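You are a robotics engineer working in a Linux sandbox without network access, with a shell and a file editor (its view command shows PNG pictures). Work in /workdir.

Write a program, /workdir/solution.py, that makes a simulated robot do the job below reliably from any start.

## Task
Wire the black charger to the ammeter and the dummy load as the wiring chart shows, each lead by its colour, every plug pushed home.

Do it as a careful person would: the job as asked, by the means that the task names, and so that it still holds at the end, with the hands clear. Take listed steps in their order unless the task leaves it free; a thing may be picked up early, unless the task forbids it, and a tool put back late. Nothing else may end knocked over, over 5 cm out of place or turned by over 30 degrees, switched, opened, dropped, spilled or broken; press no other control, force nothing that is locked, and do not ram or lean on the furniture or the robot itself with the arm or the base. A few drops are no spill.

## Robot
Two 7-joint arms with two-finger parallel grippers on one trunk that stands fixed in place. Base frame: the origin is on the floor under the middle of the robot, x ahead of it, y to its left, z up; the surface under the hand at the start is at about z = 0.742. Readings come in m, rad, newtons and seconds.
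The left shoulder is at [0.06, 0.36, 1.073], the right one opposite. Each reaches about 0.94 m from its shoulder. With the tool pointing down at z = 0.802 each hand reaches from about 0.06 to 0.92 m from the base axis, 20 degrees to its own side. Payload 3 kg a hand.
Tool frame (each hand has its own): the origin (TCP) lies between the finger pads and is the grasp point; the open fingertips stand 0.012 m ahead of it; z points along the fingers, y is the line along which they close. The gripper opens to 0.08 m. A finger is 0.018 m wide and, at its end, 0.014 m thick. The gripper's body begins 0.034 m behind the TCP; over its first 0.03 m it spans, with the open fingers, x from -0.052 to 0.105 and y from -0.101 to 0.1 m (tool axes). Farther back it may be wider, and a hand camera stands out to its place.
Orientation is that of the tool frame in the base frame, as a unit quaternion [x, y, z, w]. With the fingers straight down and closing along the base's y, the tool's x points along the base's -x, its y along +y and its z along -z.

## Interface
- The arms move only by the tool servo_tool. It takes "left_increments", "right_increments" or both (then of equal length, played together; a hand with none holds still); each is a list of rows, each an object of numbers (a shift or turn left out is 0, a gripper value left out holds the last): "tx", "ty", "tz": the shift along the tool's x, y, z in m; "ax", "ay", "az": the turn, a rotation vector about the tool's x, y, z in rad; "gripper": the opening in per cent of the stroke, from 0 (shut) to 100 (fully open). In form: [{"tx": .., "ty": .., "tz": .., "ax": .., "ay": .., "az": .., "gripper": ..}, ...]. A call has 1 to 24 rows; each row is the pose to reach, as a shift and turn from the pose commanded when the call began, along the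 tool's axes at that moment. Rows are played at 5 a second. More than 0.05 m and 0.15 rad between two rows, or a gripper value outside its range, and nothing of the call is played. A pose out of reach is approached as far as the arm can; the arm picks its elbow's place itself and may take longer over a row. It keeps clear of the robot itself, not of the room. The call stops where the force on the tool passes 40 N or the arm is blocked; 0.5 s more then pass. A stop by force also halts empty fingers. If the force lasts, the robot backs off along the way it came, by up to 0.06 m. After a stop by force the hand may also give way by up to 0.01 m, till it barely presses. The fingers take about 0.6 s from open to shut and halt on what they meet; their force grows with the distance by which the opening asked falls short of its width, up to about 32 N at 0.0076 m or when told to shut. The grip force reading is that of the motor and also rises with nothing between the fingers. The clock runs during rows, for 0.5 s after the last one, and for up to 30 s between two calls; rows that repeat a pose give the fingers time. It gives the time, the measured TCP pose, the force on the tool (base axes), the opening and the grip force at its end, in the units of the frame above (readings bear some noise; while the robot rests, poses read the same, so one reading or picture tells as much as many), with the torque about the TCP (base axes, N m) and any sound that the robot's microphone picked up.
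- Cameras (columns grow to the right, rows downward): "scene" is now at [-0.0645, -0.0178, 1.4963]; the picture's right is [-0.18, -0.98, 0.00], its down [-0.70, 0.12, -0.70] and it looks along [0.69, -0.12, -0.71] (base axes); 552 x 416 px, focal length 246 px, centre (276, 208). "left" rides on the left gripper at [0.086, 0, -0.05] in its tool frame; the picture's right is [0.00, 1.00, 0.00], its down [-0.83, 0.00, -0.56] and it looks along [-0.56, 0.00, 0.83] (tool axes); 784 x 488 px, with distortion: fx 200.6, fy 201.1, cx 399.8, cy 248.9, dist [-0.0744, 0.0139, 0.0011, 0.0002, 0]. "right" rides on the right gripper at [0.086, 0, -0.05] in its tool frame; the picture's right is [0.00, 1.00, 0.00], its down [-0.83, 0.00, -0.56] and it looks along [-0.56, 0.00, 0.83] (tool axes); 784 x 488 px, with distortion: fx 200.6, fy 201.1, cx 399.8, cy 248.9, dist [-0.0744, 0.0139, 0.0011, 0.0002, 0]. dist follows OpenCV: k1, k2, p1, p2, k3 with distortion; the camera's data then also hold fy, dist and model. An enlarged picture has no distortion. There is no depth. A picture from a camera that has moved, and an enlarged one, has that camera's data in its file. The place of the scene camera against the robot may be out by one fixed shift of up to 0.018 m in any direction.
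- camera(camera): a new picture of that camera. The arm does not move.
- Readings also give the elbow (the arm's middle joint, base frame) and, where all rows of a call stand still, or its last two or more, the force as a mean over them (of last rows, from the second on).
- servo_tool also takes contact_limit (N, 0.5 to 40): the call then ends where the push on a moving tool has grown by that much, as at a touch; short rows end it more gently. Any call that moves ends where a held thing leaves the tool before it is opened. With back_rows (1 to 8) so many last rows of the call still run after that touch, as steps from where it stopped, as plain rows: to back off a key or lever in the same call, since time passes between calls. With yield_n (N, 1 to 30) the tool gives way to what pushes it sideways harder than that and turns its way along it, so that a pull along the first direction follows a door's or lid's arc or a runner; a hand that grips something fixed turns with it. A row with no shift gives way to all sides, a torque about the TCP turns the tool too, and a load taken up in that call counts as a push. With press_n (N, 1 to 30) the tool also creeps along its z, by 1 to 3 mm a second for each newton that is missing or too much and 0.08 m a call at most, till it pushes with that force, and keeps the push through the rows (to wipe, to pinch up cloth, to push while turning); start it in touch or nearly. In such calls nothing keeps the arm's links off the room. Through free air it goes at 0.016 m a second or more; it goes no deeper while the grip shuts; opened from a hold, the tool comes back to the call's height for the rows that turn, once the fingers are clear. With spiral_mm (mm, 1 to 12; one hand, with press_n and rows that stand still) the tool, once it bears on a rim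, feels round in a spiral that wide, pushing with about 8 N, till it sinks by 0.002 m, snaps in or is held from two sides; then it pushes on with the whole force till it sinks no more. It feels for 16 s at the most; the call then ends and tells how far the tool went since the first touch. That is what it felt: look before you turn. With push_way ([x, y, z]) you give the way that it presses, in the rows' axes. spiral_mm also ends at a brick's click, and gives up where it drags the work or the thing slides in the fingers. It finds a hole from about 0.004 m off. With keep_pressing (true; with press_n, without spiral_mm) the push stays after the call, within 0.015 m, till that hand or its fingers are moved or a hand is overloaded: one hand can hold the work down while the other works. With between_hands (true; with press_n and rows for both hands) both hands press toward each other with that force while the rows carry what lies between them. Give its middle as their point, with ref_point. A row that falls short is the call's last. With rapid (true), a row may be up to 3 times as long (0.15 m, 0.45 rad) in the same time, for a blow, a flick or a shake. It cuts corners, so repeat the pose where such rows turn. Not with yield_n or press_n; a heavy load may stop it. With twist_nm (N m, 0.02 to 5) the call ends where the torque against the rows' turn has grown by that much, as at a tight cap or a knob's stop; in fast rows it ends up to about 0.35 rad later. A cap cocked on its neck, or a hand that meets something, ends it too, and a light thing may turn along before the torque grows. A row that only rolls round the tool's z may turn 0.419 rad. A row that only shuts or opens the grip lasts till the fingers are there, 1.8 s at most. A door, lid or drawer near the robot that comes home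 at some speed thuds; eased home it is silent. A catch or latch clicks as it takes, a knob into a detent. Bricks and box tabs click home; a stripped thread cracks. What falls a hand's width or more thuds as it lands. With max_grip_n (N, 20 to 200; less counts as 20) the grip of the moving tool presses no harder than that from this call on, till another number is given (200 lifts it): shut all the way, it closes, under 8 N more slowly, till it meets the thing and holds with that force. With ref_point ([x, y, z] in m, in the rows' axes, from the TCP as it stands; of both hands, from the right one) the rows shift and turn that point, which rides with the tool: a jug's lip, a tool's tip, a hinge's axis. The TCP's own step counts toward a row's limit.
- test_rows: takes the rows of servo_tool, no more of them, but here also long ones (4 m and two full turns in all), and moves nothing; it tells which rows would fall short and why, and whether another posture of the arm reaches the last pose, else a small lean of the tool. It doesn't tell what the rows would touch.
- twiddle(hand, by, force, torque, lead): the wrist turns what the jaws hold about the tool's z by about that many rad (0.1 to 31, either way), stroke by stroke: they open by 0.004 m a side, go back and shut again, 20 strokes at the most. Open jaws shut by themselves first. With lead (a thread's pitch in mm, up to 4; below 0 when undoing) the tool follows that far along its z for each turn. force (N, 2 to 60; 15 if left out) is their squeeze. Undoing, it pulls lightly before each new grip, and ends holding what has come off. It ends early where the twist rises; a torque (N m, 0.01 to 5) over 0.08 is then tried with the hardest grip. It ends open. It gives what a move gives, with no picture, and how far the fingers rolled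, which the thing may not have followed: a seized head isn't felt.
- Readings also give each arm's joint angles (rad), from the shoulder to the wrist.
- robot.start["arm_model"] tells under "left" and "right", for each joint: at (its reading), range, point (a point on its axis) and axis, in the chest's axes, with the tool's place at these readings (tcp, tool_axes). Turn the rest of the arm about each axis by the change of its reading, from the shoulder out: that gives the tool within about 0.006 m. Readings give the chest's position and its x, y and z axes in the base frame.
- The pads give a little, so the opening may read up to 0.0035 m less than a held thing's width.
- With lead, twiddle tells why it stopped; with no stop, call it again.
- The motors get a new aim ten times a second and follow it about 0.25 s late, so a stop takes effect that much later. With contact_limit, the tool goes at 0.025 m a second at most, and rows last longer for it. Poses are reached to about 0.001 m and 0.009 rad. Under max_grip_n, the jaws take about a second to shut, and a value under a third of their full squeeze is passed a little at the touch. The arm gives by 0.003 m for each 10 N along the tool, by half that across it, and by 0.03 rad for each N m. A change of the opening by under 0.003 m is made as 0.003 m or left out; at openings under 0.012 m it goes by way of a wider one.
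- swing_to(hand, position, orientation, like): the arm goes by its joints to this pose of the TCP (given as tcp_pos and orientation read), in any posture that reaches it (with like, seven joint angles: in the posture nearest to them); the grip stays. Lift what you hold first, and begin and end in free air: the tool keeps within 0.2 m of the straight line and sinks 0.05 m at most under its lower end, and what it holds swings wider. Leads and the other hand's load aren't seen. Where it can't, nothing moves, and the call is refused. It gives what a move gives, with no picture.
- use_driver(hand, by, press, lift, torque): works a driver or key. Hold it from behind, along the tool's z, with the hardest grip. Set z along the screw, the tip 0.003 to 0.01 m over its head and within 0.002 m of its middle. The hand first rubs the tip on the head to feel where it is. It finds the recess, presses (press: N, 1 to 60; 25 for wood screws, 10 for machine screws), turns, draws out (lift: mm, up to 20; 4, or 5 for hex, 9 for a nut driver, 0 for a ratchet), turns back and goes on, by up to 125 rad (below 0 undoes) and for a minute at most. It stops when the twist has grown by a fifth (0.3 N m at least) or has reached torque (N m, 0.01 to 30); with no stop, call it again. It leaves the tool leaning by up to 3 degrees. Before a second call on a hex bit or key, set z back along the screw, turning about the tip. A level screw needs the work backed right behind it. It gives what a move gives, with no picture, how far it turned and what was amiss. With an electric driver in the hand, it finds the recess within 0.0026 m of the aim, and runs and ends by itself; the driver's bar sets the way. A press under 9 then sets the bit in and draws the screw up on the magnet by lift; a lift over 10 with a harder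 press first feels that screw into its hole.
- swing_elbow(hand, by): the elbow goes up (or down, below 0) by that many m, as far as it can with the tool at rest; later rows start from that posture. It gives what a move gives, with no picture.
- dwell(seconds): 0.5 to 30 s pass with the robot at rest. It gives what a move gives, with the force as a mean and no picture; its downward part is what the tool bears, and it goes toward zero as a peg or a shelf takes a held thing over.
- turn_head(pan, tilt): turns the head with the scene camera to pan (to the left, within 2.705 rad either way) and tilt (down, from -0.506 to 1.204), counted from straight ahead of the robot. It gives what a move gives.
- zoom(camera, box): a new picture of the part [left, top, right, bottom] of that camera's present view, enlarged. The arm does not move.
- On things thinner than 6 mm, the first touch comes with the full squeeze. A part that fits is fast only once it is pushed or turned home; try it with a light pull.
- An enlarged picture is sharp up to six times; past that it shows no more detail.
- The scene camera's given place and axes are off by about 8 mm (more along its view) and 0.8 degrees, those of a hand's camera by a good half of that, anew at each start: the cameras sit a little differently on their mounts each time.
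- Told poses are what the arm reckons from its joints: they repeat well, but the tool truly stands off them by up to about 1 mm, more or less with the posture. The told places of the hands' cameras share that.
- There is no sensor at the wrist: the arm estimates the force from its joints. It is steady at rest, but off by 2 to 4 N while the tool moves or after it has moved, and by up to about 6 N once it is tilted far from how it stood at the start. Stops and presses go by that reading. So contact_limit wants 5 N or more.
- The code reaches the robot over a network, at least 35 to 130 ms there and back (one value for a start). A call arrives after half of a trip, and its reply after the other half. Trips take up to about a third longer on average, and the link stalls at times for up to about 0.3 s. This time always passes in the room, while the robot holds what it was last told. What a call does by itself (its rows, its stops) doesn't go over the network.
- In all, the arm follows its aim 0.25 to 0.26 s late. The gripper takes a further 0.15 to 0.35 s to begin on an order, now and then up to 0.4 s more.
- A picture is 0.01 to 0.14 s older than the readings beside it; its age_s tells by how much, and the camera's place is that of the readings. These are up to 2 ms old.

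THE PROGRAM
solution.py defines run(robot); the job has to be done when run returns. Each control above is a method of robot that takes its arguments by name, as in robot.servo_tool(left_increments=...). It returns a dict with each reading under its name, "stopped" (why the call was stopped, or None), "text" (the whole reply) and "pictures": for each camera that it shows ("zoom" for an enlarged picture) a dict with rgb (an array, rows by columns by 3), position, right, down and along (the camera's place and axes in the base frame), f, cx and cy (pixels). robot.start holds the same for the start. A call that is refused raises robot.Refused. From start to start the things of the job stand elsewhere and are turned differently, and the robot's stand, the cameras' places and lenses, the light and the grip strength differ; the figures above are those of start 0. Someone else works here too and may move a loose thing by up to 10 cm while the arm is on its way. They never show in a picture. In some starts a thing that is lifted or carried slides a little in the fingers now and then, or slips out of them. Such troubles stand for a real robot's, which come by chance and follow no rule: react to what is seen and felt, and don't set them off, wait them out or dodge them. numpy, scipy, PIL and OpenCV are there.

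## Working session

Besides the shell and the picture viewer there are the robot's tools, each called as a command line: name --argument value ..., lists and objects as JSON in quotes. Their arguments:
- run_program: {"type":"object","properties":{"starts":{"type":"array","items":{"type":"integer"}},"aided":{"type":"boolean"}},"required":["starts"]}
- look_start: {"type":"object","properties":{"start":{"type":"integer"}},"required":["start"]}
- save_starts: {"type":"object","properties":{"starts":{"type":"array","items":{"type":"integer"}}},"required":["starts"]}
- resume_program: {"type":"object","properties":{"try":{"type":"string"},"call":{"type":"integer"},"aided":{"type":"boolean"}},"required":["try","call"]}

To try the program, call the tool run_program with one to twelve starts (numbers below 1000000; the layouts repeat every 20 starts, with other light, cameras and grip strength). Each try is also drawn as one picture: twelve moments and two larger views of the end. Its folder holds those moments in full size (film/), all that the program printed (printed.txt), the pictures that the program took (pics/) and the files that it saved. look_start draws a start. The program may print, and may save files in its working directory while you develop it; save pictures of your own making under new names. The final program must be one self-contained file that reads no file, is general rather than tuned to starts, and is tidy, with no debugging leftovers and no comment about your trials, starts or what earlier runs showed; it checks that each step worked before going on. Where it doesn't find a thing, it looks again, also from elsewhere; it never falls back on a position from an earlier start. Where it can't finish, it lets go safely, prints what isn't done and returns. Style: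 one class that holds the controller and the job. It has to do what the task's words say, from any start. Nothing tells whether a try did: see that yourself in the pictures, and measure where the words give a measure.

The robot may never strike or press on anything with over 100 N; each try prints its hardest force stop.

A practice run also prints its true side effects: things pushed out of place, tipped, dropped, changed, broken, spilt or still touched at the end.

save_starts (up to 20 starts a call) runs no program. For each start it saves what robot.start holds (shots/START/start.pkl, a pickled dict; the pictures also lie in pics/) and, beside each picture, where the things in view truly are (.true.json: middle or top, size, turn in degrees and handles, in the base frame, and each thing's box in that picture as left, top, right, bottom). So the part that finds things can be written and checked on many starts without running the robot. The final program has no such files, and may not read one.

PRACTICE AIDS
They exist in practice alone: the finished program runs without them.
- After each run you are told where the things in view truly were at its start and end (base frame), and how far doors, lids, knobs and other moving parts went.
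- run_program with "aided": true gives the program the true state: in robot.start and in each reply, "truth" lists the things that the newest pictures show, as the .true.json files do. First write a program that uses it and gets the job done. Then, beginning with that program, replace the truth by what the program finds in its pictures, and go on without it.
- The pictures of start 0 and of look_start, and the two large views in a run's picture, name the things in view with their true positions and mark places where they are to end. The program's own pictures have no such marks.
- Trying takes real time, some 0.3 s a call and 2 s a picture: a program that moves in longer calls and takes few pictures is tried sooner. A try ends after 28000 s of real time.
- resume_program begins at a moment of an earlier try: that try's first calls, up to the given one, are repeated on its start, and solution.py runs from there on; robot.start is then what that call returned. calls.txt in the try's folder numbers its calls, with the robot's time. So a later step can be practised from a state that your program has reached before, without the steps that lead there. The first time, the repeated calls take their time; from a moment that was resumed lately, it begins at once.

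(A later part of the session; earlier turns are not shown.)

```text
truly, at the start (base frame, m): red test lead middle [0.371, -0.153, 0.742]; red banana plug middle [0.421, -0.012, 0.748], turned -125.0 degrees; red banana plug middle [0.462, -0.034, 0.748], turned 168.0 degrees; black test lead middle [0.602, -0.242, 0.744]; black banana plug middle [0.514, -0.12, 0.748], turned -68.0 degrees; black banana plug middle [0.554, -0.099, 0.748], turned -67.0 degrees; yellow test lead middle [0.572, 0.315, 0.744]; yellow banana plug middle [0.516, 0.175, 0.748], turned -102.0 degrees; yellow banana plug middle [0.561, 0.165, 0.748], turned -103.0 degrees; green test lead middle [0.458, 0.24, 0.744]; green banana plug middle [0.419, 0.095, 0.748], turned -96.0 degrees; green banana plug middle [0.465, 0.09, 0.748], turned -97.0 degrees; brown return box left back ear middle [0.593, -0.35, 0.741], turned to 0.0 degrees (shut 90.0, open 0.0); brown return box left lid wing middle [0.659, -0.36, 0.741], turned to 0.0 degrees (shut 90.0, open 0.0); brown return box left side middle [0.526, -0.349, 0.741], turned to 0.0 degrees (shut 90.0, open 0.0); brown return box lid middle [0.657, -0.45, 0.741], turned to 0.0 degrees (shut 90.0, open 0.0)
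truly, at the end (base frame, m): red test lead middle [0.514, 0.14, 0.758]; red banana plug middle [0.673, 0.183, 0.783], turned 104.0 degrees; red banana plug middle [0.643, 0.099, 0.784], turned 97.0 degrees; black test lead middle [0.567, 0.037, 0.771]; black banana plug middle [0.643, -0.144, 0.784], turned -112.0 degrees; black banana plug middle [0.663, 0.226, 0.784], turned 102.0 degrees; yellow test lead middle [0.515, 0.023, 0.757]; yellow banana plug middle [0.643, 0.051, 0.784], turned 71.0 degrees; yellow banana plug middle [0.643, -0.056, 0.784], turned 87.0 degrees; green test lead middle [0.538, 0.078, 0.762]; green banana plug middle [0.643, -0.1, 0.784], turned -87.0 degrees; green banana plug middle [0.652, 0.268, 0.784], turned 176.0 degrees; brown return box inner wall middle [0.415, -0.448, 0.741], turned to 0.0 degrees (shut 90.0, open 0.0); brown return box right front ear middle [0.455, -0.55, 0.742], turned to 0.0 degrees (shut 90.0, open 0.0); brown return box wall top middle [0.437, -0.449, 0.741], turned to 0.0 degrees (shut 90.0, open 0.0); blue bus bar middle [0.48, 0.555, 0.755], turned 93.0 degrees
truly, parts that move: brown return box left back ear turns from 90 (shut) to 0 (open) degrees: 0 at the start, 0 to 0 on the way, 0 at the end; brown return box left lid wing turns from 90 (shut) to 0 (open) degrees: 0 at the start, 0 to 0 on the way, 0 at the end; brown return box left side turns from 90 (shut) to 0 (open) degrees: 0 at the start, 0 to 0 on the way, 0 at the end; brown return box lid turns from 90 (shut) to 0 (open) degrees: 0 at the start, 0 to 0 on the way, 0 at the end; brown return box inner wall turns from 90 (shut) to 0 (open) degrees: 0 at the start, 0 to 0 on the way, 0 at the end; brown return box right front ear turns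 from 90 (shut) to 0 (open) degrees: -0 at the start, -0 to -0 on the way, 0 at the end; brown return box wall top turns from 90 (shut) to 0 (open) degrees: -0 at the start, -0 to -0 on the way, 0 at the end; brown return box front wall turns from 90 (shut) to 0 (open) degrees: -0 at the start, -0 to -0 on the way, -0 at the end





















































































































































































































































































































































































































































































































































































































































































































































































































































































































































































































































































































































































































































































































































































































































































































































































































































































































































































































































































































































































































































































































































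










































































































































































































































































































































































































































end

start 54: the program ran to its end; ended at 682 s after 324 calls; force stops 0; side effects: none; picture: runs/047_start54/film.png
truly, at the start (base frame, m): red test lead middle [0.362, -0.248, 0.739]; red banana plug middle [0.434, -0.116, 0.748], turned -135.0 degrees; red banana plug middle [0.47, -0.144, 0.748], turned 158.0 degrees; black test lead middle [0.518, -0.214, 0.744]; black banana plug middle [0.549, -0.067, 0.748], turned -110.0 degrees; black banana plug middle [0.592, -0.083, 0.748], turned -112.0 degrees; yellow test lead middle [0.558, 0.189, 0.744]; yellow banana plug middle [0.495, 0.052, 0.748], turned -126.0 degrees; yellow banana plug middle [0.539, 0.04, 0.748], turned -106.0 degrees; green test lead middle [0.448, 0.125, 0.744]; green banana plug middle [0.434, -0.017, 0.748], turned -100.0 degrees; green banana plug middle [0.479, -0.026, 0.748], turned -85.0 degrees; tested charger middle [0.747, 0.153, 0.786], turned -76.0 degrees; brown return box left side middle [0.526, -0.449, 0.741], turned to 0.0 degrees (shut 90.0, open 0.0); brown return box left back ear middle [0.593, -0.449, 0.741], turned to 0.0 degrees (shut 90.0, open 0.0); brown return box left front ear middle [0.457, -0.449, 0.741], turned to -0.0 degrees (shut 90.0, open 0.0)
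truly, at the end (base frame, m): red test lead middle [0.49, 0.046, 0.761]; red banana plug middle [0.624, 0.077, 0.784], turned 97.0 degrees; red banana plug middle [0.643, -0.001, 0.784], turned -74.0 degrees; black test lead middle [0.537, -0.083, 0.761]; black banana plug middle [0.613, 0.12, 0.784], turned 104.0 degrees; black banana plug middle [0.642, -0.244, 0.784], turned 124.0 degrees; yellow test lead middle [0.56, -0.012, 0.766]; yellow banana plug middle [0.643, -0.049, 0.784], turned 83.0 degrees; yellow banana plug middle [0.643, -0.156, 0.784], turned 86.0 degrees; green test lead middle [0.511, -0.036, 0.761]; green banana plug middle [0.643, -0.2, 0.784], turned -164.0 degrees; green banana plug middle [0.602, 0.162, 0.784], turned -66.0 degrees; brown return box inner wall middle [0.413, -0.55, 0.741], turned to 0.0 degrees (shut 90.0, open 0.0); brown return box wall top middle [0.435, -0.55, 0.741], turned to -0.0 degrees (shut 90.0, open 0.0); brown return box front wall middle [0.458, -0.55, 0.741], turned to -0.0 degrees (shut 90.0, open 0.0); blue bus bar middle [0.479, 0.455, 0.755], turned 93.0 degrees
truly, parts that move: brown return box left side turns from 90 (shut) to 0 (open) degrees: 0 at the start, 0 to 0 on the way, 0 at the end; brown return box left back ear turns from 90 (shut) to 0 (open) degrees: 0 at the start, 0 to 0 on the way, 0 at the end; brown return box left front ear turns from 90 (shut) to 0 (open) degrees: -0 at the start, -0 to -0 on the way, -0 at the end; brown return box inner wall turns from 90 (shut) to 0 (open) degrees: 0 at the start, 0 to 0 on the way, 0 at the end; brown return box wall top turns from 90 (shut) to 0 (open) degrees: -0 at the start, -0 to -0 on the way, -0 at the end; brown return box front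 wall turns from 90 (shut) to 0 (open) degrees: -0 at the start, -0 to -0 on the way, -0 at the end; brown return box left lid wing turns from 90 (shut) to 0 (open) degrees: 0 at the start, 0 to 0 on the way, 0 at the end


































































































































































































































































































































































































































































































































































































































































































































































































































































































































































































































































































































































































































































































































































































































































































































































































































































































































































































































































































































































































































































































































































































































































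





























































































































































































































































































































end

start 55: the program ran to its end; ended at 1030 s after 434 calls; force stops 0; side effects: none; picture: runs/047_start55/film.png
truly, at the start (base frame, m): red test lead middle [0.494, -0.209, 0.744]; red banana plug middle [0.474, -0.061, 0.748], turned -94.0 degrees; red banana plug middle [0.52, -0.06, 0.748], turned -91.0 degrees; black test lead middle [0.508, -0.31, 0.745]; black banana plug middle [0.551, -0.165, 0.748], turned 64.0 degrees; black banana plug middle [0.593, -0.186, 0.748], turned -129.0 degrees; yellow test lead middle [0.602, 0.182, 0.744]; yellow banana plug middle [0.608, 0.032, 0.748], turned -75.0 degrees; yellow banana plug middle [0.653, 0.041, 0.748], turned -78.0 degrees; green test lead middle [0.586, 0.069, 0.745]; green banana plug middle [0.597, -0.082, 0.748], turned -37.0 degrees; green banana plug middle [0.642, -0.07, 0.748], turned -48.0 degrees; brown return box left front ear middle [0.507, -0.449, 0.741], turned to -0.0 degrees (shut 90.0, open 0.0); brown return box left side middle [0.576, -0.449, 0.741], turned to 0.0 degrees (shut 90.0, open 0.0); nut spinner middle [0.599, 0.362, 0.757], turned 0.0 degrees; brown return box left back ear middle [0.643, -0.449, 0.741], turned to 0.0 degrees (shut 90.0, open 0.0)
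truly, at the end (base frame, m): red test lead middle [0.566, 0.014, 0.757]; red banana plug middle [0.719, 0.085, 0.784], turned 101.0 degrees; red banana plug middle [0.693, -0.001, 0.784], turned -93.0 degrees; black test lead middle [0.592, -0.062, 0.762]; black banana plug middle [0.71, 0.128, 0.784], turned 101.0 degrees; black banana plug middle [0.694, -0.244, 0.784], turned -131.0 degrees; yellow test lead middle [0.564, -0.09, 0.756]; yellow banana plug middle [0.693, -0.049, 0.784], turned -59.0 degrees; yellow banana plug middle [0.693, -0.156, 0.784], turned 95.0 degrees; green test lead middle [0.587, -0.019, 0.764]; green banana plug middle [0.693, -0.2, 0.784], turned -85.0 degrees; green banana plug middle [0.702, 0.171, 0.784], turned 129.0 degrees; brown return box inner wall middle [0.463, -0.55, 0.741], turned to 0.0 degrees (shut 90.0, open 0.0); brown return box wall top middle [0.485, -0.55, 0.741], turned to 0.0 degrees (shut 90.0, open 0.0); brown return box front wall middle [0.508, -0.55, 0.741], turned to -0.0 degrees (shut 90.0, open 0.0); brown return box left front ear middle [0.507, -0.449, 0.741], turned to -0.0 degrees (shut 90.0, open 0.0)
truly, parts that move: brown return box left front ear turns from 90 (shut) to 0 (open) degrees: -0 at the start, -0 to -0 on the way, -0 at the end; brown return box left side turns from 90 (shut) to 0 (open) degrees: 0 at the start, 0 to 0 on the way, 0 at the end; brown return box left back ear turns from 90 (shut) to 0 (open) degrees: 0 at the start, 0 to 0 on the way, 0 at the end; brown return box inner wall turns from 90 (shut) to 0 (open) degrees: 0 at the start, 0 to 0 on the way, 0 at the end; brown return box wall top turns from 90 (shut) to 0 (open) degrees: -0 at the start, -0 to -0 on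 the way, 0 at the end; brown return box front wall turns from 90 (shut) to 0 (open) degrees: -0 at the start, -0 to -0 on the way, -0 at the end; brown return box left lid wing turns from 90 (shut) to 0 (open) degrees: 0 at the start, 0 to 0 on the way, 0 at the end




















































































































































































































































































































































































































































































































































































































































































































































































































































































































































































































































































































































































































































































































































































































































































































































































































































































































































































































































































































































































































































































































































































































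











































































































































































































































































































































































end

start 58: the program ran to its end; ended at 796 s after 353 calls; force stops 0; side effects: none; picture: runs/047_start58/film.png
truly, at the start (base frame, m): red test lead middle [0.264, -0.324, 0.742]; red banana plug middle [0.283, -0.175, 0.748], turned 179.0 degrees; red banana plug middle [0.327, -0.187, 0.748], turned -174.0 degrees; black test lead middle [0.453, -0.337, 0.744]; black banana plug middle [0.41, -0.193, 0.748], turned -80.0 degrees; black banana plug middle [0.456, -0.187, 0.748], turned -75.0 degrees; yellow test lead middle [0.466, 0.186, 0.744]; yellow banana plug middle [0.435, 0.063, 0.748], turned -128.0 degrees; yellow banana plug middle [0.472, 0.036, 0.748], turned -122.0 degrees; green test lead middle [0.324, 0.124, 0.744]; green banana plug middle [0.325, -0.026, 0.748], turned -80.0 degrees; green banana plug middle [0.371, -0.019, 0.748], turned -81.0 degrees; tested charger middle [0.713, 0.148, 0.786], turned -92.0 degrees; brown return box left back ear middle [0.493, -0.45, 0.741], turned to 0.0 degrees (shut 90.0, open 0.0); brown return box left lid wing middle [0.559, -0.46, 0.741], turned to 0.0 degrees (shut 90.0, open 0.0); brown return box left side middle [0.426, -0.449, 0.741], turned to -0.0 degrees (shut 90.0, open 0.0)
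truly, at the end (base frame, m): red test lead middle [0.425, 0.075, 0.759]; red banana plug middle [0.543, -0.001, 0.784], turned -179.0 degrees; red banana plug middle [0.574, 0.108, 0.784], turned 89.0 degrees; black test lead middle [0.463, -0.038, 0.762]; black banana plug middle [0.574, 0.152, 0.784], turned 96.0 degrees; black banana plug middle [0.543, -0.244, 0.784], turned -167.0 degrees; yellow test lead middle [0.427, -0.048, 0.758]; yellow banana plug middle [0.543, -0.049, 0.784], turned -59.0 degrees; yellow banana plug middle [0.543, -0.156, 0.784], turned 70.0 degrees; green test lead middle [0.461, 0.0, 0.764]; green banana plug middle [0.576, 0.196, 0.784], turned -140.0 degrees; green banana plug middle [0.543, -0.2, 0.784], turned 128.0 degrees; brown return box front wall middle [0.358, -0.55, 0.741], turned to -0.0 degrees (shut 90.0, open 0.0); brown return box wall top middle [0.335, -0.55, 0.741], turned to 0.0 degrees (shut 90.0, open 0.0); blue bus bar middle [0.38, 0.455, 0.755], turned 93.0 degrees; brown return box inner wall middle [0.313, -0.55, 0.741], turned to 0.0 degrees (shut 90.0, open 0.0)
truly, parts that move: brown return box left back ear turns from 90 (shut) to 0 (open) degrees: 0 at the start, 0 to 0 on the way, 0 at the end; brown return box left lid wing turns from 90 (shut) to 0 (open) degrees: 0 at the start, 0 to 0 on the way, 0 at the end; brown return box left side turns from 90 (shut) to 0 (open) degrees: -0 at the start, -0 to -0 on the way, -0 at the end; brown return box front wall turns from 90 (shut) to 0 (open) degrees: -0 at the start, -0 to -0 on the way, -0 at the end; brown return box wall top turns from 90 (shut) to 0 (open) degrees: -0 at the start, -0 to -0 on the way, 0 at the end; brown return box inner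 wall turns from 90 (shut) to 0 (open) degrees: -0 at the start, -0 to -0 on the way, 0 at the end; brown return box left front ear turns from 90 (shut) to 0 (open) degrees: 0 at the start, 0 to 0 on the way, -0 at the end

































































































































































































































































































































































































































































































































































































































































































































































































































































































































































































































































































































































































































































































































































































































































































































































































































































































































































































































































































































































































































































































































































































































































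






























































































































































































































































































































end
```

```bash
cd /workdir; ls dev; ls runs | tail -15; wc -l dev/p_*.py solution.py; cat dev/build.sh; cat dev/s.sh
```

```text
bak
base.py
build.sh
cam.py
ed.py
lay.py
log.sh
lv.py
mos.py
moved.py
ov.py
p_head.py
p_job.py
p_motion.py
p_vision.py
pk.py
plot.py
s.sh
sheet.py
t1.py
t2.py
t3.py
t4.py
t5.py
t_b.py
t_blk.py
t_dev.py
t_drv.py
t_edge.py
t_find.py
t_h3.py
t_h5.py
t_h6.py
t_h7.py
t_hold.py
t_hold2.py
t_hold3.py
t_hold4.py
t_lane.py
t_out.py
t_pick.py
t_plan.py
t_sc.py
t_sc2.py
t_shift.py
t_thr.py
t_trk.py
t_under.py
t_under2.py
t_vis.py
t_x.py
tail_dev.py
tail_exp.py
tail_final.py
044_start57
045_start57
046_start57
047_start40
047_start43
047_start44
047_start45
047_start46
047_start47
047_start49
047_start50
047_start54
047_start55
047_start58
047_start77
    59 dev/p_head.py
   905 dev/p_job.py
   279 dev/p_motion.py
   587 dev/p_vision.py
  1962 solution.py
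  3792 total
#!/bin/bash
cd /workdir/dev; k=${1:-dev}
{ cat p_head.py; echo 'class Wiring:'; cat p_motion.py p_vision.py p_job.py; if [ $k = exp ]; then cat tail_dev.py; fi; cat tail_$k.py; } > /workdir/solution.py; echo built $k
#!/bin/bash
# short log
X="${X:-landing\|went.*sank\|swing\|picked\|] look\|] devices\|calibrated\|rms\|heard: snap *$}" W=${W:-150} /workdir/dev/log.sh "$@" | sed 's/^\[ *\([0-9]*\)[.0-9]*\]/\1/; s/, /,/g'
```

```bash
cd /workdir; cat dev/p_head.py dev/p_motion.py
```

```text
"""Wires the charger to the ammeter and the dummy load with four banana leads."""
from contextlib import contextmanager, suppress
from functools import lru_cache, partial
from itertools import product
from types import SimpleNamespace as Rec

import cv2
import numpy as np
from scipy.optimize import least_squares
from scipy.spatial.transform import Rotation

rad = np.radians
UP = np.array([0.0, 0.0, 1.0])

TABLE = 0.742
SOCKET_HEIGHT = 0.042
APRON, APRON_SIDE = 0.30, 0.35  # the free bench reaches this far in front of the panels, and to either side

# The wiring chart: every lead joins the two sockets of its own colour.
CHART = {
    "red": ("charger", "ammeter"),
    "yellow": ("ammeter", "load"),
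    "black": ("charger", "load"),
    "green": ("charger", "load"),
}
# Width, depth and height of each case, and how far left of its middle the sockets sit.
DEVICES = {
    "charger": Rec(size=(0.150, 0.255, 0.089), sockets={"green": 0.044, "black": 0.0, "red": -0.044}),
    "ammeter": Rec(size=(0.106, 0.110, 0.112), sockets={"red": 0.024, "yellow": -0.024}),
    "load": Rec(size=(0.150, 0.130, 0.092), sockets={"yellow": 0.044, "green": 0.0, "black": -0.044}),
}
RING_RADIUS = 0.0075
MARK_CELL = 0.0006
HANDLE_LENGTH, HANDLE_RADIUS = 0.095, 0.016  # of the nut spinner that lies beside the work
# How a thin cable shifts the red, green and blue of the bench behind it.
CABLE_TINT = {"red": (0.6, -0.6, -0.5), "yellow": (0.5, 0.3, -0.9), "green": (-0.9, 0.7, -0.3), "black": (-0.4, -0.4, -0.4)}

# A plug is measured from its shoulder, the face that meets the panel.
PIN, BODY, TAIL = 0.016, 0.030, 0.009
PLUG_HALF, CHAMFER = 0.0065, 0.0024
FLAT = PLUG_HALF - CHAMFER
CABLE_LENGTH = 0.53

HANDS = ("left", "right")
SIDE = {"left": 1, "right": -1}
SHOULDER = np.array([0.06, 0.36, 1.073])
FINGERS_DOWN = np.diag([-1.0, 1.0, -1.0])
ON_EDGES = 0.0138     # with a wider opening the fingers hold a plug by its edges
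GRIP_BACK = 0.022     # the tool's middle grips this far behind a plug's shoulder
GRIP_LIFT = 0.0045    # the fingertips stay this high, above any cable that lies beside the plug
GRIP_OPEN = 0.027     # opening with which the fingers go round a plug
PINCH_OPEN = 0.018    # and round a cable
LEAD_REACH = 0.40     # a plug is never laid farther than this from its seated twin
OPEN_GROUND = 0.12    # this far from the cases a plug can be gripped however it is turned
GIVE = 0.0003         # metres that the arm gives for a newton

Setback = RuntimeError  # a step didn't work; the job looks afresh and plans again


    """A pose is x, y, z of the tool, then its yaw, its tilt (fingers leaning forward, away from the
    hand's camera) and its roll about the forward direction."""

    def __init__(self, robot):
        self.robot = robot
        self.reading = robot.start
        self.troubles = (Setback, robot.Refused, ValueError, IndexError, cv2.error)
        self.mount = {hand: np.zeros(6) for hand in HANDS}
        self.white = {hand: np.ones(3, np.float32) for hand in HANDS}
        self.mat_light = dict.fromkeys(HANDS, 150.0)
        self.nominal_at, self.nominal_axes, self.aim = {}, {}, {}
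        for hand in HANDS:
            at, axes = self.tool(hand)
            view = self.view_of(hand, robot.start["pictures"][hand])
            self.nominal_at[hand] = axes.T @ (view.told_at - at)
            self.nominal_axes[hand] = axes.T @ view.told_axes
            self.aim[hand] = np.array([*at, np.arctan2(-axes[1, 0], -axes[0, 0]), 0.0, 0.0])
        self.places = {}
        self.loose, self.stuck = [], []
        self.seated = set()
        self.failures = []
        self.watcher = "left"
        self.mirages = []
        self.covered = None
        self.snagged = set()
        self.track = {hand: [] for hand in HANDS}
        self.bench = self.whole_bench = self.first_marks = None
        self.random = np.random.default_rng(0)

    # ------------------------------------------------------------------ arms

    def tool(self, hand):
        return np.array(self.reading[hand + "_tcp_pos"]), Rotation.from_quat(self.reading[hand + "_orientation"]).as_matrix()

    def opening(self, hand):
        return self.reading[hand + "_gripper_width"]

    def force(self, hand):
        return np.array(self.reading[hand + "_force"])

    @staticmethod
    def axes_of(pose):
        return Rotation.from_euler("ZXY", [pose[3], pose[5], -pose[4]]).as_matrix() @ FINGERS_DOWN

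    @staticmethod
    def shifted(pose, shift):
        return pose + np.append(shift, np.zeros(3))

    @staticmethod
    def raised(pose, z):
        return np.array([*pose[:2], z, *pose[3:]])

    @staticmethod
    def between(poses, step, turn):
        """The poses along a path, at most a step and a turn apart."""
        out = []
        for a, b in zip(poses, poses[1:]):
            count = int(max(1, np.ceil(np.linalg.norm((b - a)[:3]) / step), np.ceil(np.abs((b - a)[3:]).sum() / turn)))
            out += [a + (b - a) * k / count for k in range(1, count + 1)]
        return out

    def rows(self, hand, poses, **extra):
        at, axes = self.tool(hand)
        return [dict(zip(("tx", "ty", "tz", "ax", "ay", "az"),
                         map(float, [*(axes.T @ (pose[:3] - at)), *Rotation.from_matrix(axes.T @ self.axes_of(pose)).as_rotvec()])),
                     **extra) for pose in poses]

    def servo(self, hand, rows, **options):
        self.reading = self.robot.servo_tool(**{hand + "_increments": rows}, **options)
        return self.reading["stopped"]

    def here(self, hand):
        """The measured pose, with its yaw counted on from the last one aimed at."""
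        at, axes = self.tool(hand)
        yaw, roll, tilt = Rotation.from_matrix(axes @ FINGERS_DOWN).as_euler("ZXY")
        return np.array([*at, self.aim[hand][3] + self.wrap(yaw - self.aim[hand][3]), -tilt, roll])

    def move(self, hand, *path, step=0.04, opening=None, touch=None):
        """Goes through the poses. With touch (N) it ends at a contact and tells so; any other stop is a setback.
        A hand that may be caught in a lead goes gently till it is beyond the leads' reach."""
        poses = self.between([self.here(hand), *path], step, 0.125)
        extra = {} if opening is None else {"gripper": opening / 0.08 * 100}
        while poses:
            wary = hand in self.snagged and not touch
            count = next((k + 1 for k, pose in enumerate(poses[:23]) if wary and self.beyond_leads(pose, 0.01)), 23)
            batch, poses = poses[:count], poses[count:]
            options = {"contact_limit": touch or 12} if touch or wary else {}
            stopped = self.servo(hand, self.rows(hand, batch + batch[-1:] * (not poses), **extra), **options)
            self.aim[hand] = batch[len(batch) // 2]
            self.aim[hand] = self.here(hand)
            if self.felt_force():
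                if touch:
                    return True
                self.snagged.add(hand)
            if stopped:
                raise Setback(f"the {hand} arm {stopped}")
            if self.beyond_leads(self.aim[hand]):
                self.snagged.discard(hand)
            if np.abs(self.aim[hand] - batch[-1])[:3].max() > 0.02 or np.abs(self.aim[hand] - batch[-1])[3:].max() > 0.1:
                raise Setback(f"the {hand} arm fell short of its aim")
        return False

    def felt_force(self):
        return "force" in (self.reading["stopped"] or "")

    def settle(self, hand, pose):
        """Takes out the last millimetre of a move."""
        for _ in range(3):
            error = np.abs(self.here(hand) - pose)
            if error[:3].max() < 0.0006 and error[3:].max() < 0.01:
                break
            self.move(hand, pose)

    def grip(self, hand, opening):
        return self.servo(hand, [{"gripper": opening / 0.08 * 100}] * 2)

    def feel_in(self, hand, way):
        """Feels for a hole along a direction of the base frame, with a light push."""
        self.servo(hand, [{}] * 5, press_n=11, push_way=(self.tool(hand)[1].T @ way).tolist(), spiral_mm=4)

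    def nudge(self, hand, shift, shares=(1, 1)):
        """Shifts the aim rather than the measured pose, so that a push is kept up."""
        shift = self.tool(hand)[1].T @ shift
        self.servo(hand, [dict(zip(("tx", "ty", "tz"), map(float, share * shift))) for share in shares])

    def lean(self, hand, push, rest):
        """Brings about a push by the arm's own give. Unlike a press by force, this can't shove a loose case
        farther than a few millimetres. rest is the force reading in free air."""
        self.nudge(hand, (push - rest + self.force(hand)) * GIVE)

    def ease(self, hand, rest):
        for _ in range(4):
            if np.linalg.norm(self.force(hand) - rest) > 4:
                self.lean(hand, np.zeros(3), rest)

    def snapped(self):
        return "snap" in self.reading["text"]

    def picture(self, hand):
        return self.view_of(hand, self.robot.camera(camera=hand)["pictures"][hand])

    def close_up(self, hand, points, margin):
        """An enlarged picture of the surroundings of some points."""
        at, axes = self.tool(hand)
        view = self.view_of(hand, self.robot.start["pictures"][hand])
        view.told_at, view.told_axes = at + axes @ self.nominal_at[hand], axes @ self.nominal_axes[hand]
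        around = np.reshape(points, (-1, 1, 3)) + margin * np.vstack([np.eye(3), -np.eye(3)])
        pixels = self.project(view, around.reshape(-1, 3))
        size = np.array(view.rgb.shape[1::-1])
        half = size / 2 * np.clip((np.ptp(pixels, axis=0) / size).max(), 1 / 6, 0.6)
        middle = np.clip((pixels.min(0) + pixels.max(0)) / 2, half, size - half)
        box = [int(v) for v in (*np.ceil(middle - half), *np.floor(middle + half))]
        return self.view_of(hand, self.robot.zoom(camera=hand, box=box)["pictures"]["zoom"])

    # ------------------------------------------------------------------ reach and clearance

    def stretch(self, hand, pose):
        """Distance from the shoulder to the wrist, and the wrist's bearing from the shoulder."""
        along = self.axes_of(pose)[:, 2]
        arm = pose[:3] - 0.207 * along - SHOULDER * [1, SIDE[hand], 1]
        return np.hypot(arm @ along, np.linalg.norm(np.cross(arm, along)) - 0.088), np.arctan2(arm[1], arm[0])

    def cramp(self, hand, pose):
        """How near a pose comes to folding the elbow right up or bending the wrist right back, from 0 to 1 and beyond."""
        length, bearing = self.stretch(hand, pose)
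        along = self.axes_of(pose)[:, 2]
        pitch = np.arctan2(-along[2], along @ self.heading(bearing))
        drop = SHOULDER[2] - pose[2] + 0.207 * along[2] + 0.088 * np.cos(pitch)
        forearm = np.arcsin(min(drop / length, 1)) + np.arccos(min((length ** 2 + 0.0476) / (0.7856 * length), 1)) + 0.211
        return max(0, (0.32 - length) / 0.06, (forearm - pitch - 0.15) / 0.37)

    def within_reach(self, hand, pose):
        """The pose with its yaw in the range of this hand's last joint, or None if it is out of reach."""
        length, bearing = self.stretch(hand, pose)
        middle = bearing - SIDE[hand] * rad(45)
        turn = self.wrap(pose[3] - middle)
        if length > 0.695 or abs(turn) > rad(152):
            return None
        return np.array([*pose[:3], middle + turn, *pose[4:]])

    def at_ease(self, hand, pose):
        return self.within_reach(hand, pose) is not None and self.cramp(hand, pose) < 1

    def arm_follows(self, hand, path):
        poses = self.between([self.here(hand), *path], 1.0, 1.2)
        try:
            return "fall short" not in self.robot.test_rows(**{hand + "_increments": self.rows(hand, poses)})["text"]
        except self.robot.Refused:
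            return False

    @staticmethod
    @lru_cache(None)
    def hand_points(opening):
        """Points on the fingers, and on the rest of the hand and wrist, in the tool's frame."""
        def block(xs, ys, zs):
            return np.stack(np.meshgrid(xs, ys, zs), -1).reshape(-1, 3)

        span = np.linspace
        fingers = [block(span(-0.009, 0.009, 4), side * (opening / 2 + np.array(ys)), [z]) for side in (-1, 1)
                   for z, ys in ((0.012, (0, 0.007, 0.014)), (0.005, (0, 0.014)), (-0.002, (0, 0.015)), (-0.01, (0, 0.018)),
                                 (-0.018, (0.006, 0.022)), (-0.026, (0.006, 0.026)))]
        palm = block(span(-0.019, 0.019, 5), span(-0.101, 0.101, 35), [-0.034])
        flanks = [block([-x, x], span(-0.101, 0.101, 21), [z])
                  for x, z in ((0.019, -0.044), (0.019, -0.054), (0.02, -0.064), (0.025, -0.08), (0.032, -0.1))]
        back = block(span(-0.052, -0.022, 7), span(-0.025, 0.025, 7), [-0.045, -0.06, -0.08])
        camera = [block([x], span(-0.018, 0.018, 5), [z])
                  for x, z in ((0.1, -0.054), (0.106, -0.064), (0.088, -0.06), (0.075, -0.068))]
        angles = span(0, 2 * np.pi, 20, endpoint=False)
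        wrist = [np.stack([r * np.cos(angles), r * np.sin(angles), np.full(20, z)], 1)
                 for r, z in ((0.046, -0.1), (0.05, -0.15), (0.06, -0.2))]
        return np.vstack(fingers), np.vstack([palm, *flanks, back, *camera, *wrist])

    def free_sockets(self, colour=None):
        return [(device, c) for c in CHART for device in CHART[c] if (device, c) not in self.seated and colour in (None, c)]

    def seated_plug(self, device, colour):
        return Rec(colour=colour, at=self.socket(device, colour), yaw=self.places[device][3])

    def beyond_leads(self, pose, margin=0.0):
        """Whether the fingers are so far off that no lead with both its plugs in can still hang on them."""
        tails = [[self.along(self.seated_plug(device, colour), BODY + TAIL) for device in devices]
                 for colour, devices in CHART.items() if not self.free_sockets(colour)]
        return pose[2] > TABLE + 0.19 and all(np.linalg.norm(pose[:3] - pair, axis=1).sum() > CABLE_LENGTH + margin for pair in tails)

    def clearance(self, pose, opening, ignore=(), seated=None):
        """The hand's least distance from the cases, the plugs and (fingers apart) the bench."""
        axes = self.axes_of(pose)
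        fingers, rest = (pose[:3] + part @ axes.T for part in self.hand_points(opening))
        points = np.vstack([fingers, rest])
        least = min([rest[:, 2].min() - TABLE] + [self.case_distance(device, points).min() for device in self.places])
        points = points[points[:, 2] < TABLE + SOCKET_HEIGHT + 0.03]
        plugs = [self.seated_plug(*key) for key in (self.seated if seated is None else seated)]
        for plug in plugs + [p for p in self.loose if not any(p is other for other in ignore)]:
            if len(points) and np.linalg.norm(plug.at - pose[:3]) < 0.18:
                ahead = self.heading(plug.yaw)
                for middle, half in ((-BODY / 2, (BODY / 2, PLUG_HALF, PLUG_HALF)), (-0.0125, (0.028, 0.003, 0.003))):
                    least = min(least, self.box_distance(points, plug.at + middle * ahead, plug.yaw, np.array(half)).min())
        return least

    def route(self, start, goal, opening):
        """Poses that lead from start to goal: up, across at the lowest free height, and down."""
        for height in (0.075, 0.10, 0.13, 0.17):
            a, b = (self.raised(pose, max(pose[2], TABLE + height)) for pose in (start, goal))
            if all(self.clearance(pose, opening) > 0.012 for pose in self.between([a, b], 0.02, 0.15)[:-1]):
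                break
        return [a, b, goal]

    def travel(self, hand, goal, opening=None, step=0.04):
        """Takes a hand to a pose, with the other hand out of its way."""
        self.park(HANDS[1 - HANDS.index(hand)])
        width = round(max(self.opening(hand), opening or 0), 3)
        self.move(hand, *self.route(self.here(hand), goal, width), opening=opening, step=step)

    def park(self, hand):
        """Takes a hand to its own side."""
        self.unwind(hand)
        goal, now = np.array([0.36, SIDE[hand] * 0.52, 1.05, 0, 0, 0]), self.here(hand)
        if np.abs(now - goal).max() > 0.02:
            self.move(hand, self.raised(now, max(now[2], TABLE + 0.15)), goal, step=0.048)

    def unwind(self, hand):
        """The arm's joints wind up as it works. If they have, it lifts the hand and swings into an easy posture.
        A wrist that has turned over only lets the hand rise if the fingers lean well forward."""
        for outward in np.arange(6) * 0.04:
            joints = np.abs(self.reading[hand + "_joint angles"])
            if max(joints[2], joints[4]) < 1.0:
                return
            now = self.here(hand)
            high = np.array([min(now[0], 0.44), now[1], 1.05, now[3], rad(50) if joints[4] > 1.5 else now[4], now[5]])
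            with suppress(Setback):
                self.move(hand, self.raised(now, max(now[2], TABLE + 0.13)), high, step=0.048)
            goal = np.array([0.42, high[1] + SIDE[hand] * outward, 1.05, 0, 0, 0])
            turn = float(-SIDE[hand] * self.stretch(hand, goal)[1])
            with suppress(self.robot.Refused):
                if self.here(hand)[2] > 0.97 and not self.felt_force():
                    self.reading = self.robot.swing_to(hand=hand, position=goal[:3].tolist(), orientation=[0, 1, 0, 0],
                                                       like=[turn, -0.1, 0, 2.3, 0, 1.0, turn])
                    self.aim[hand] = goal
                    return
```

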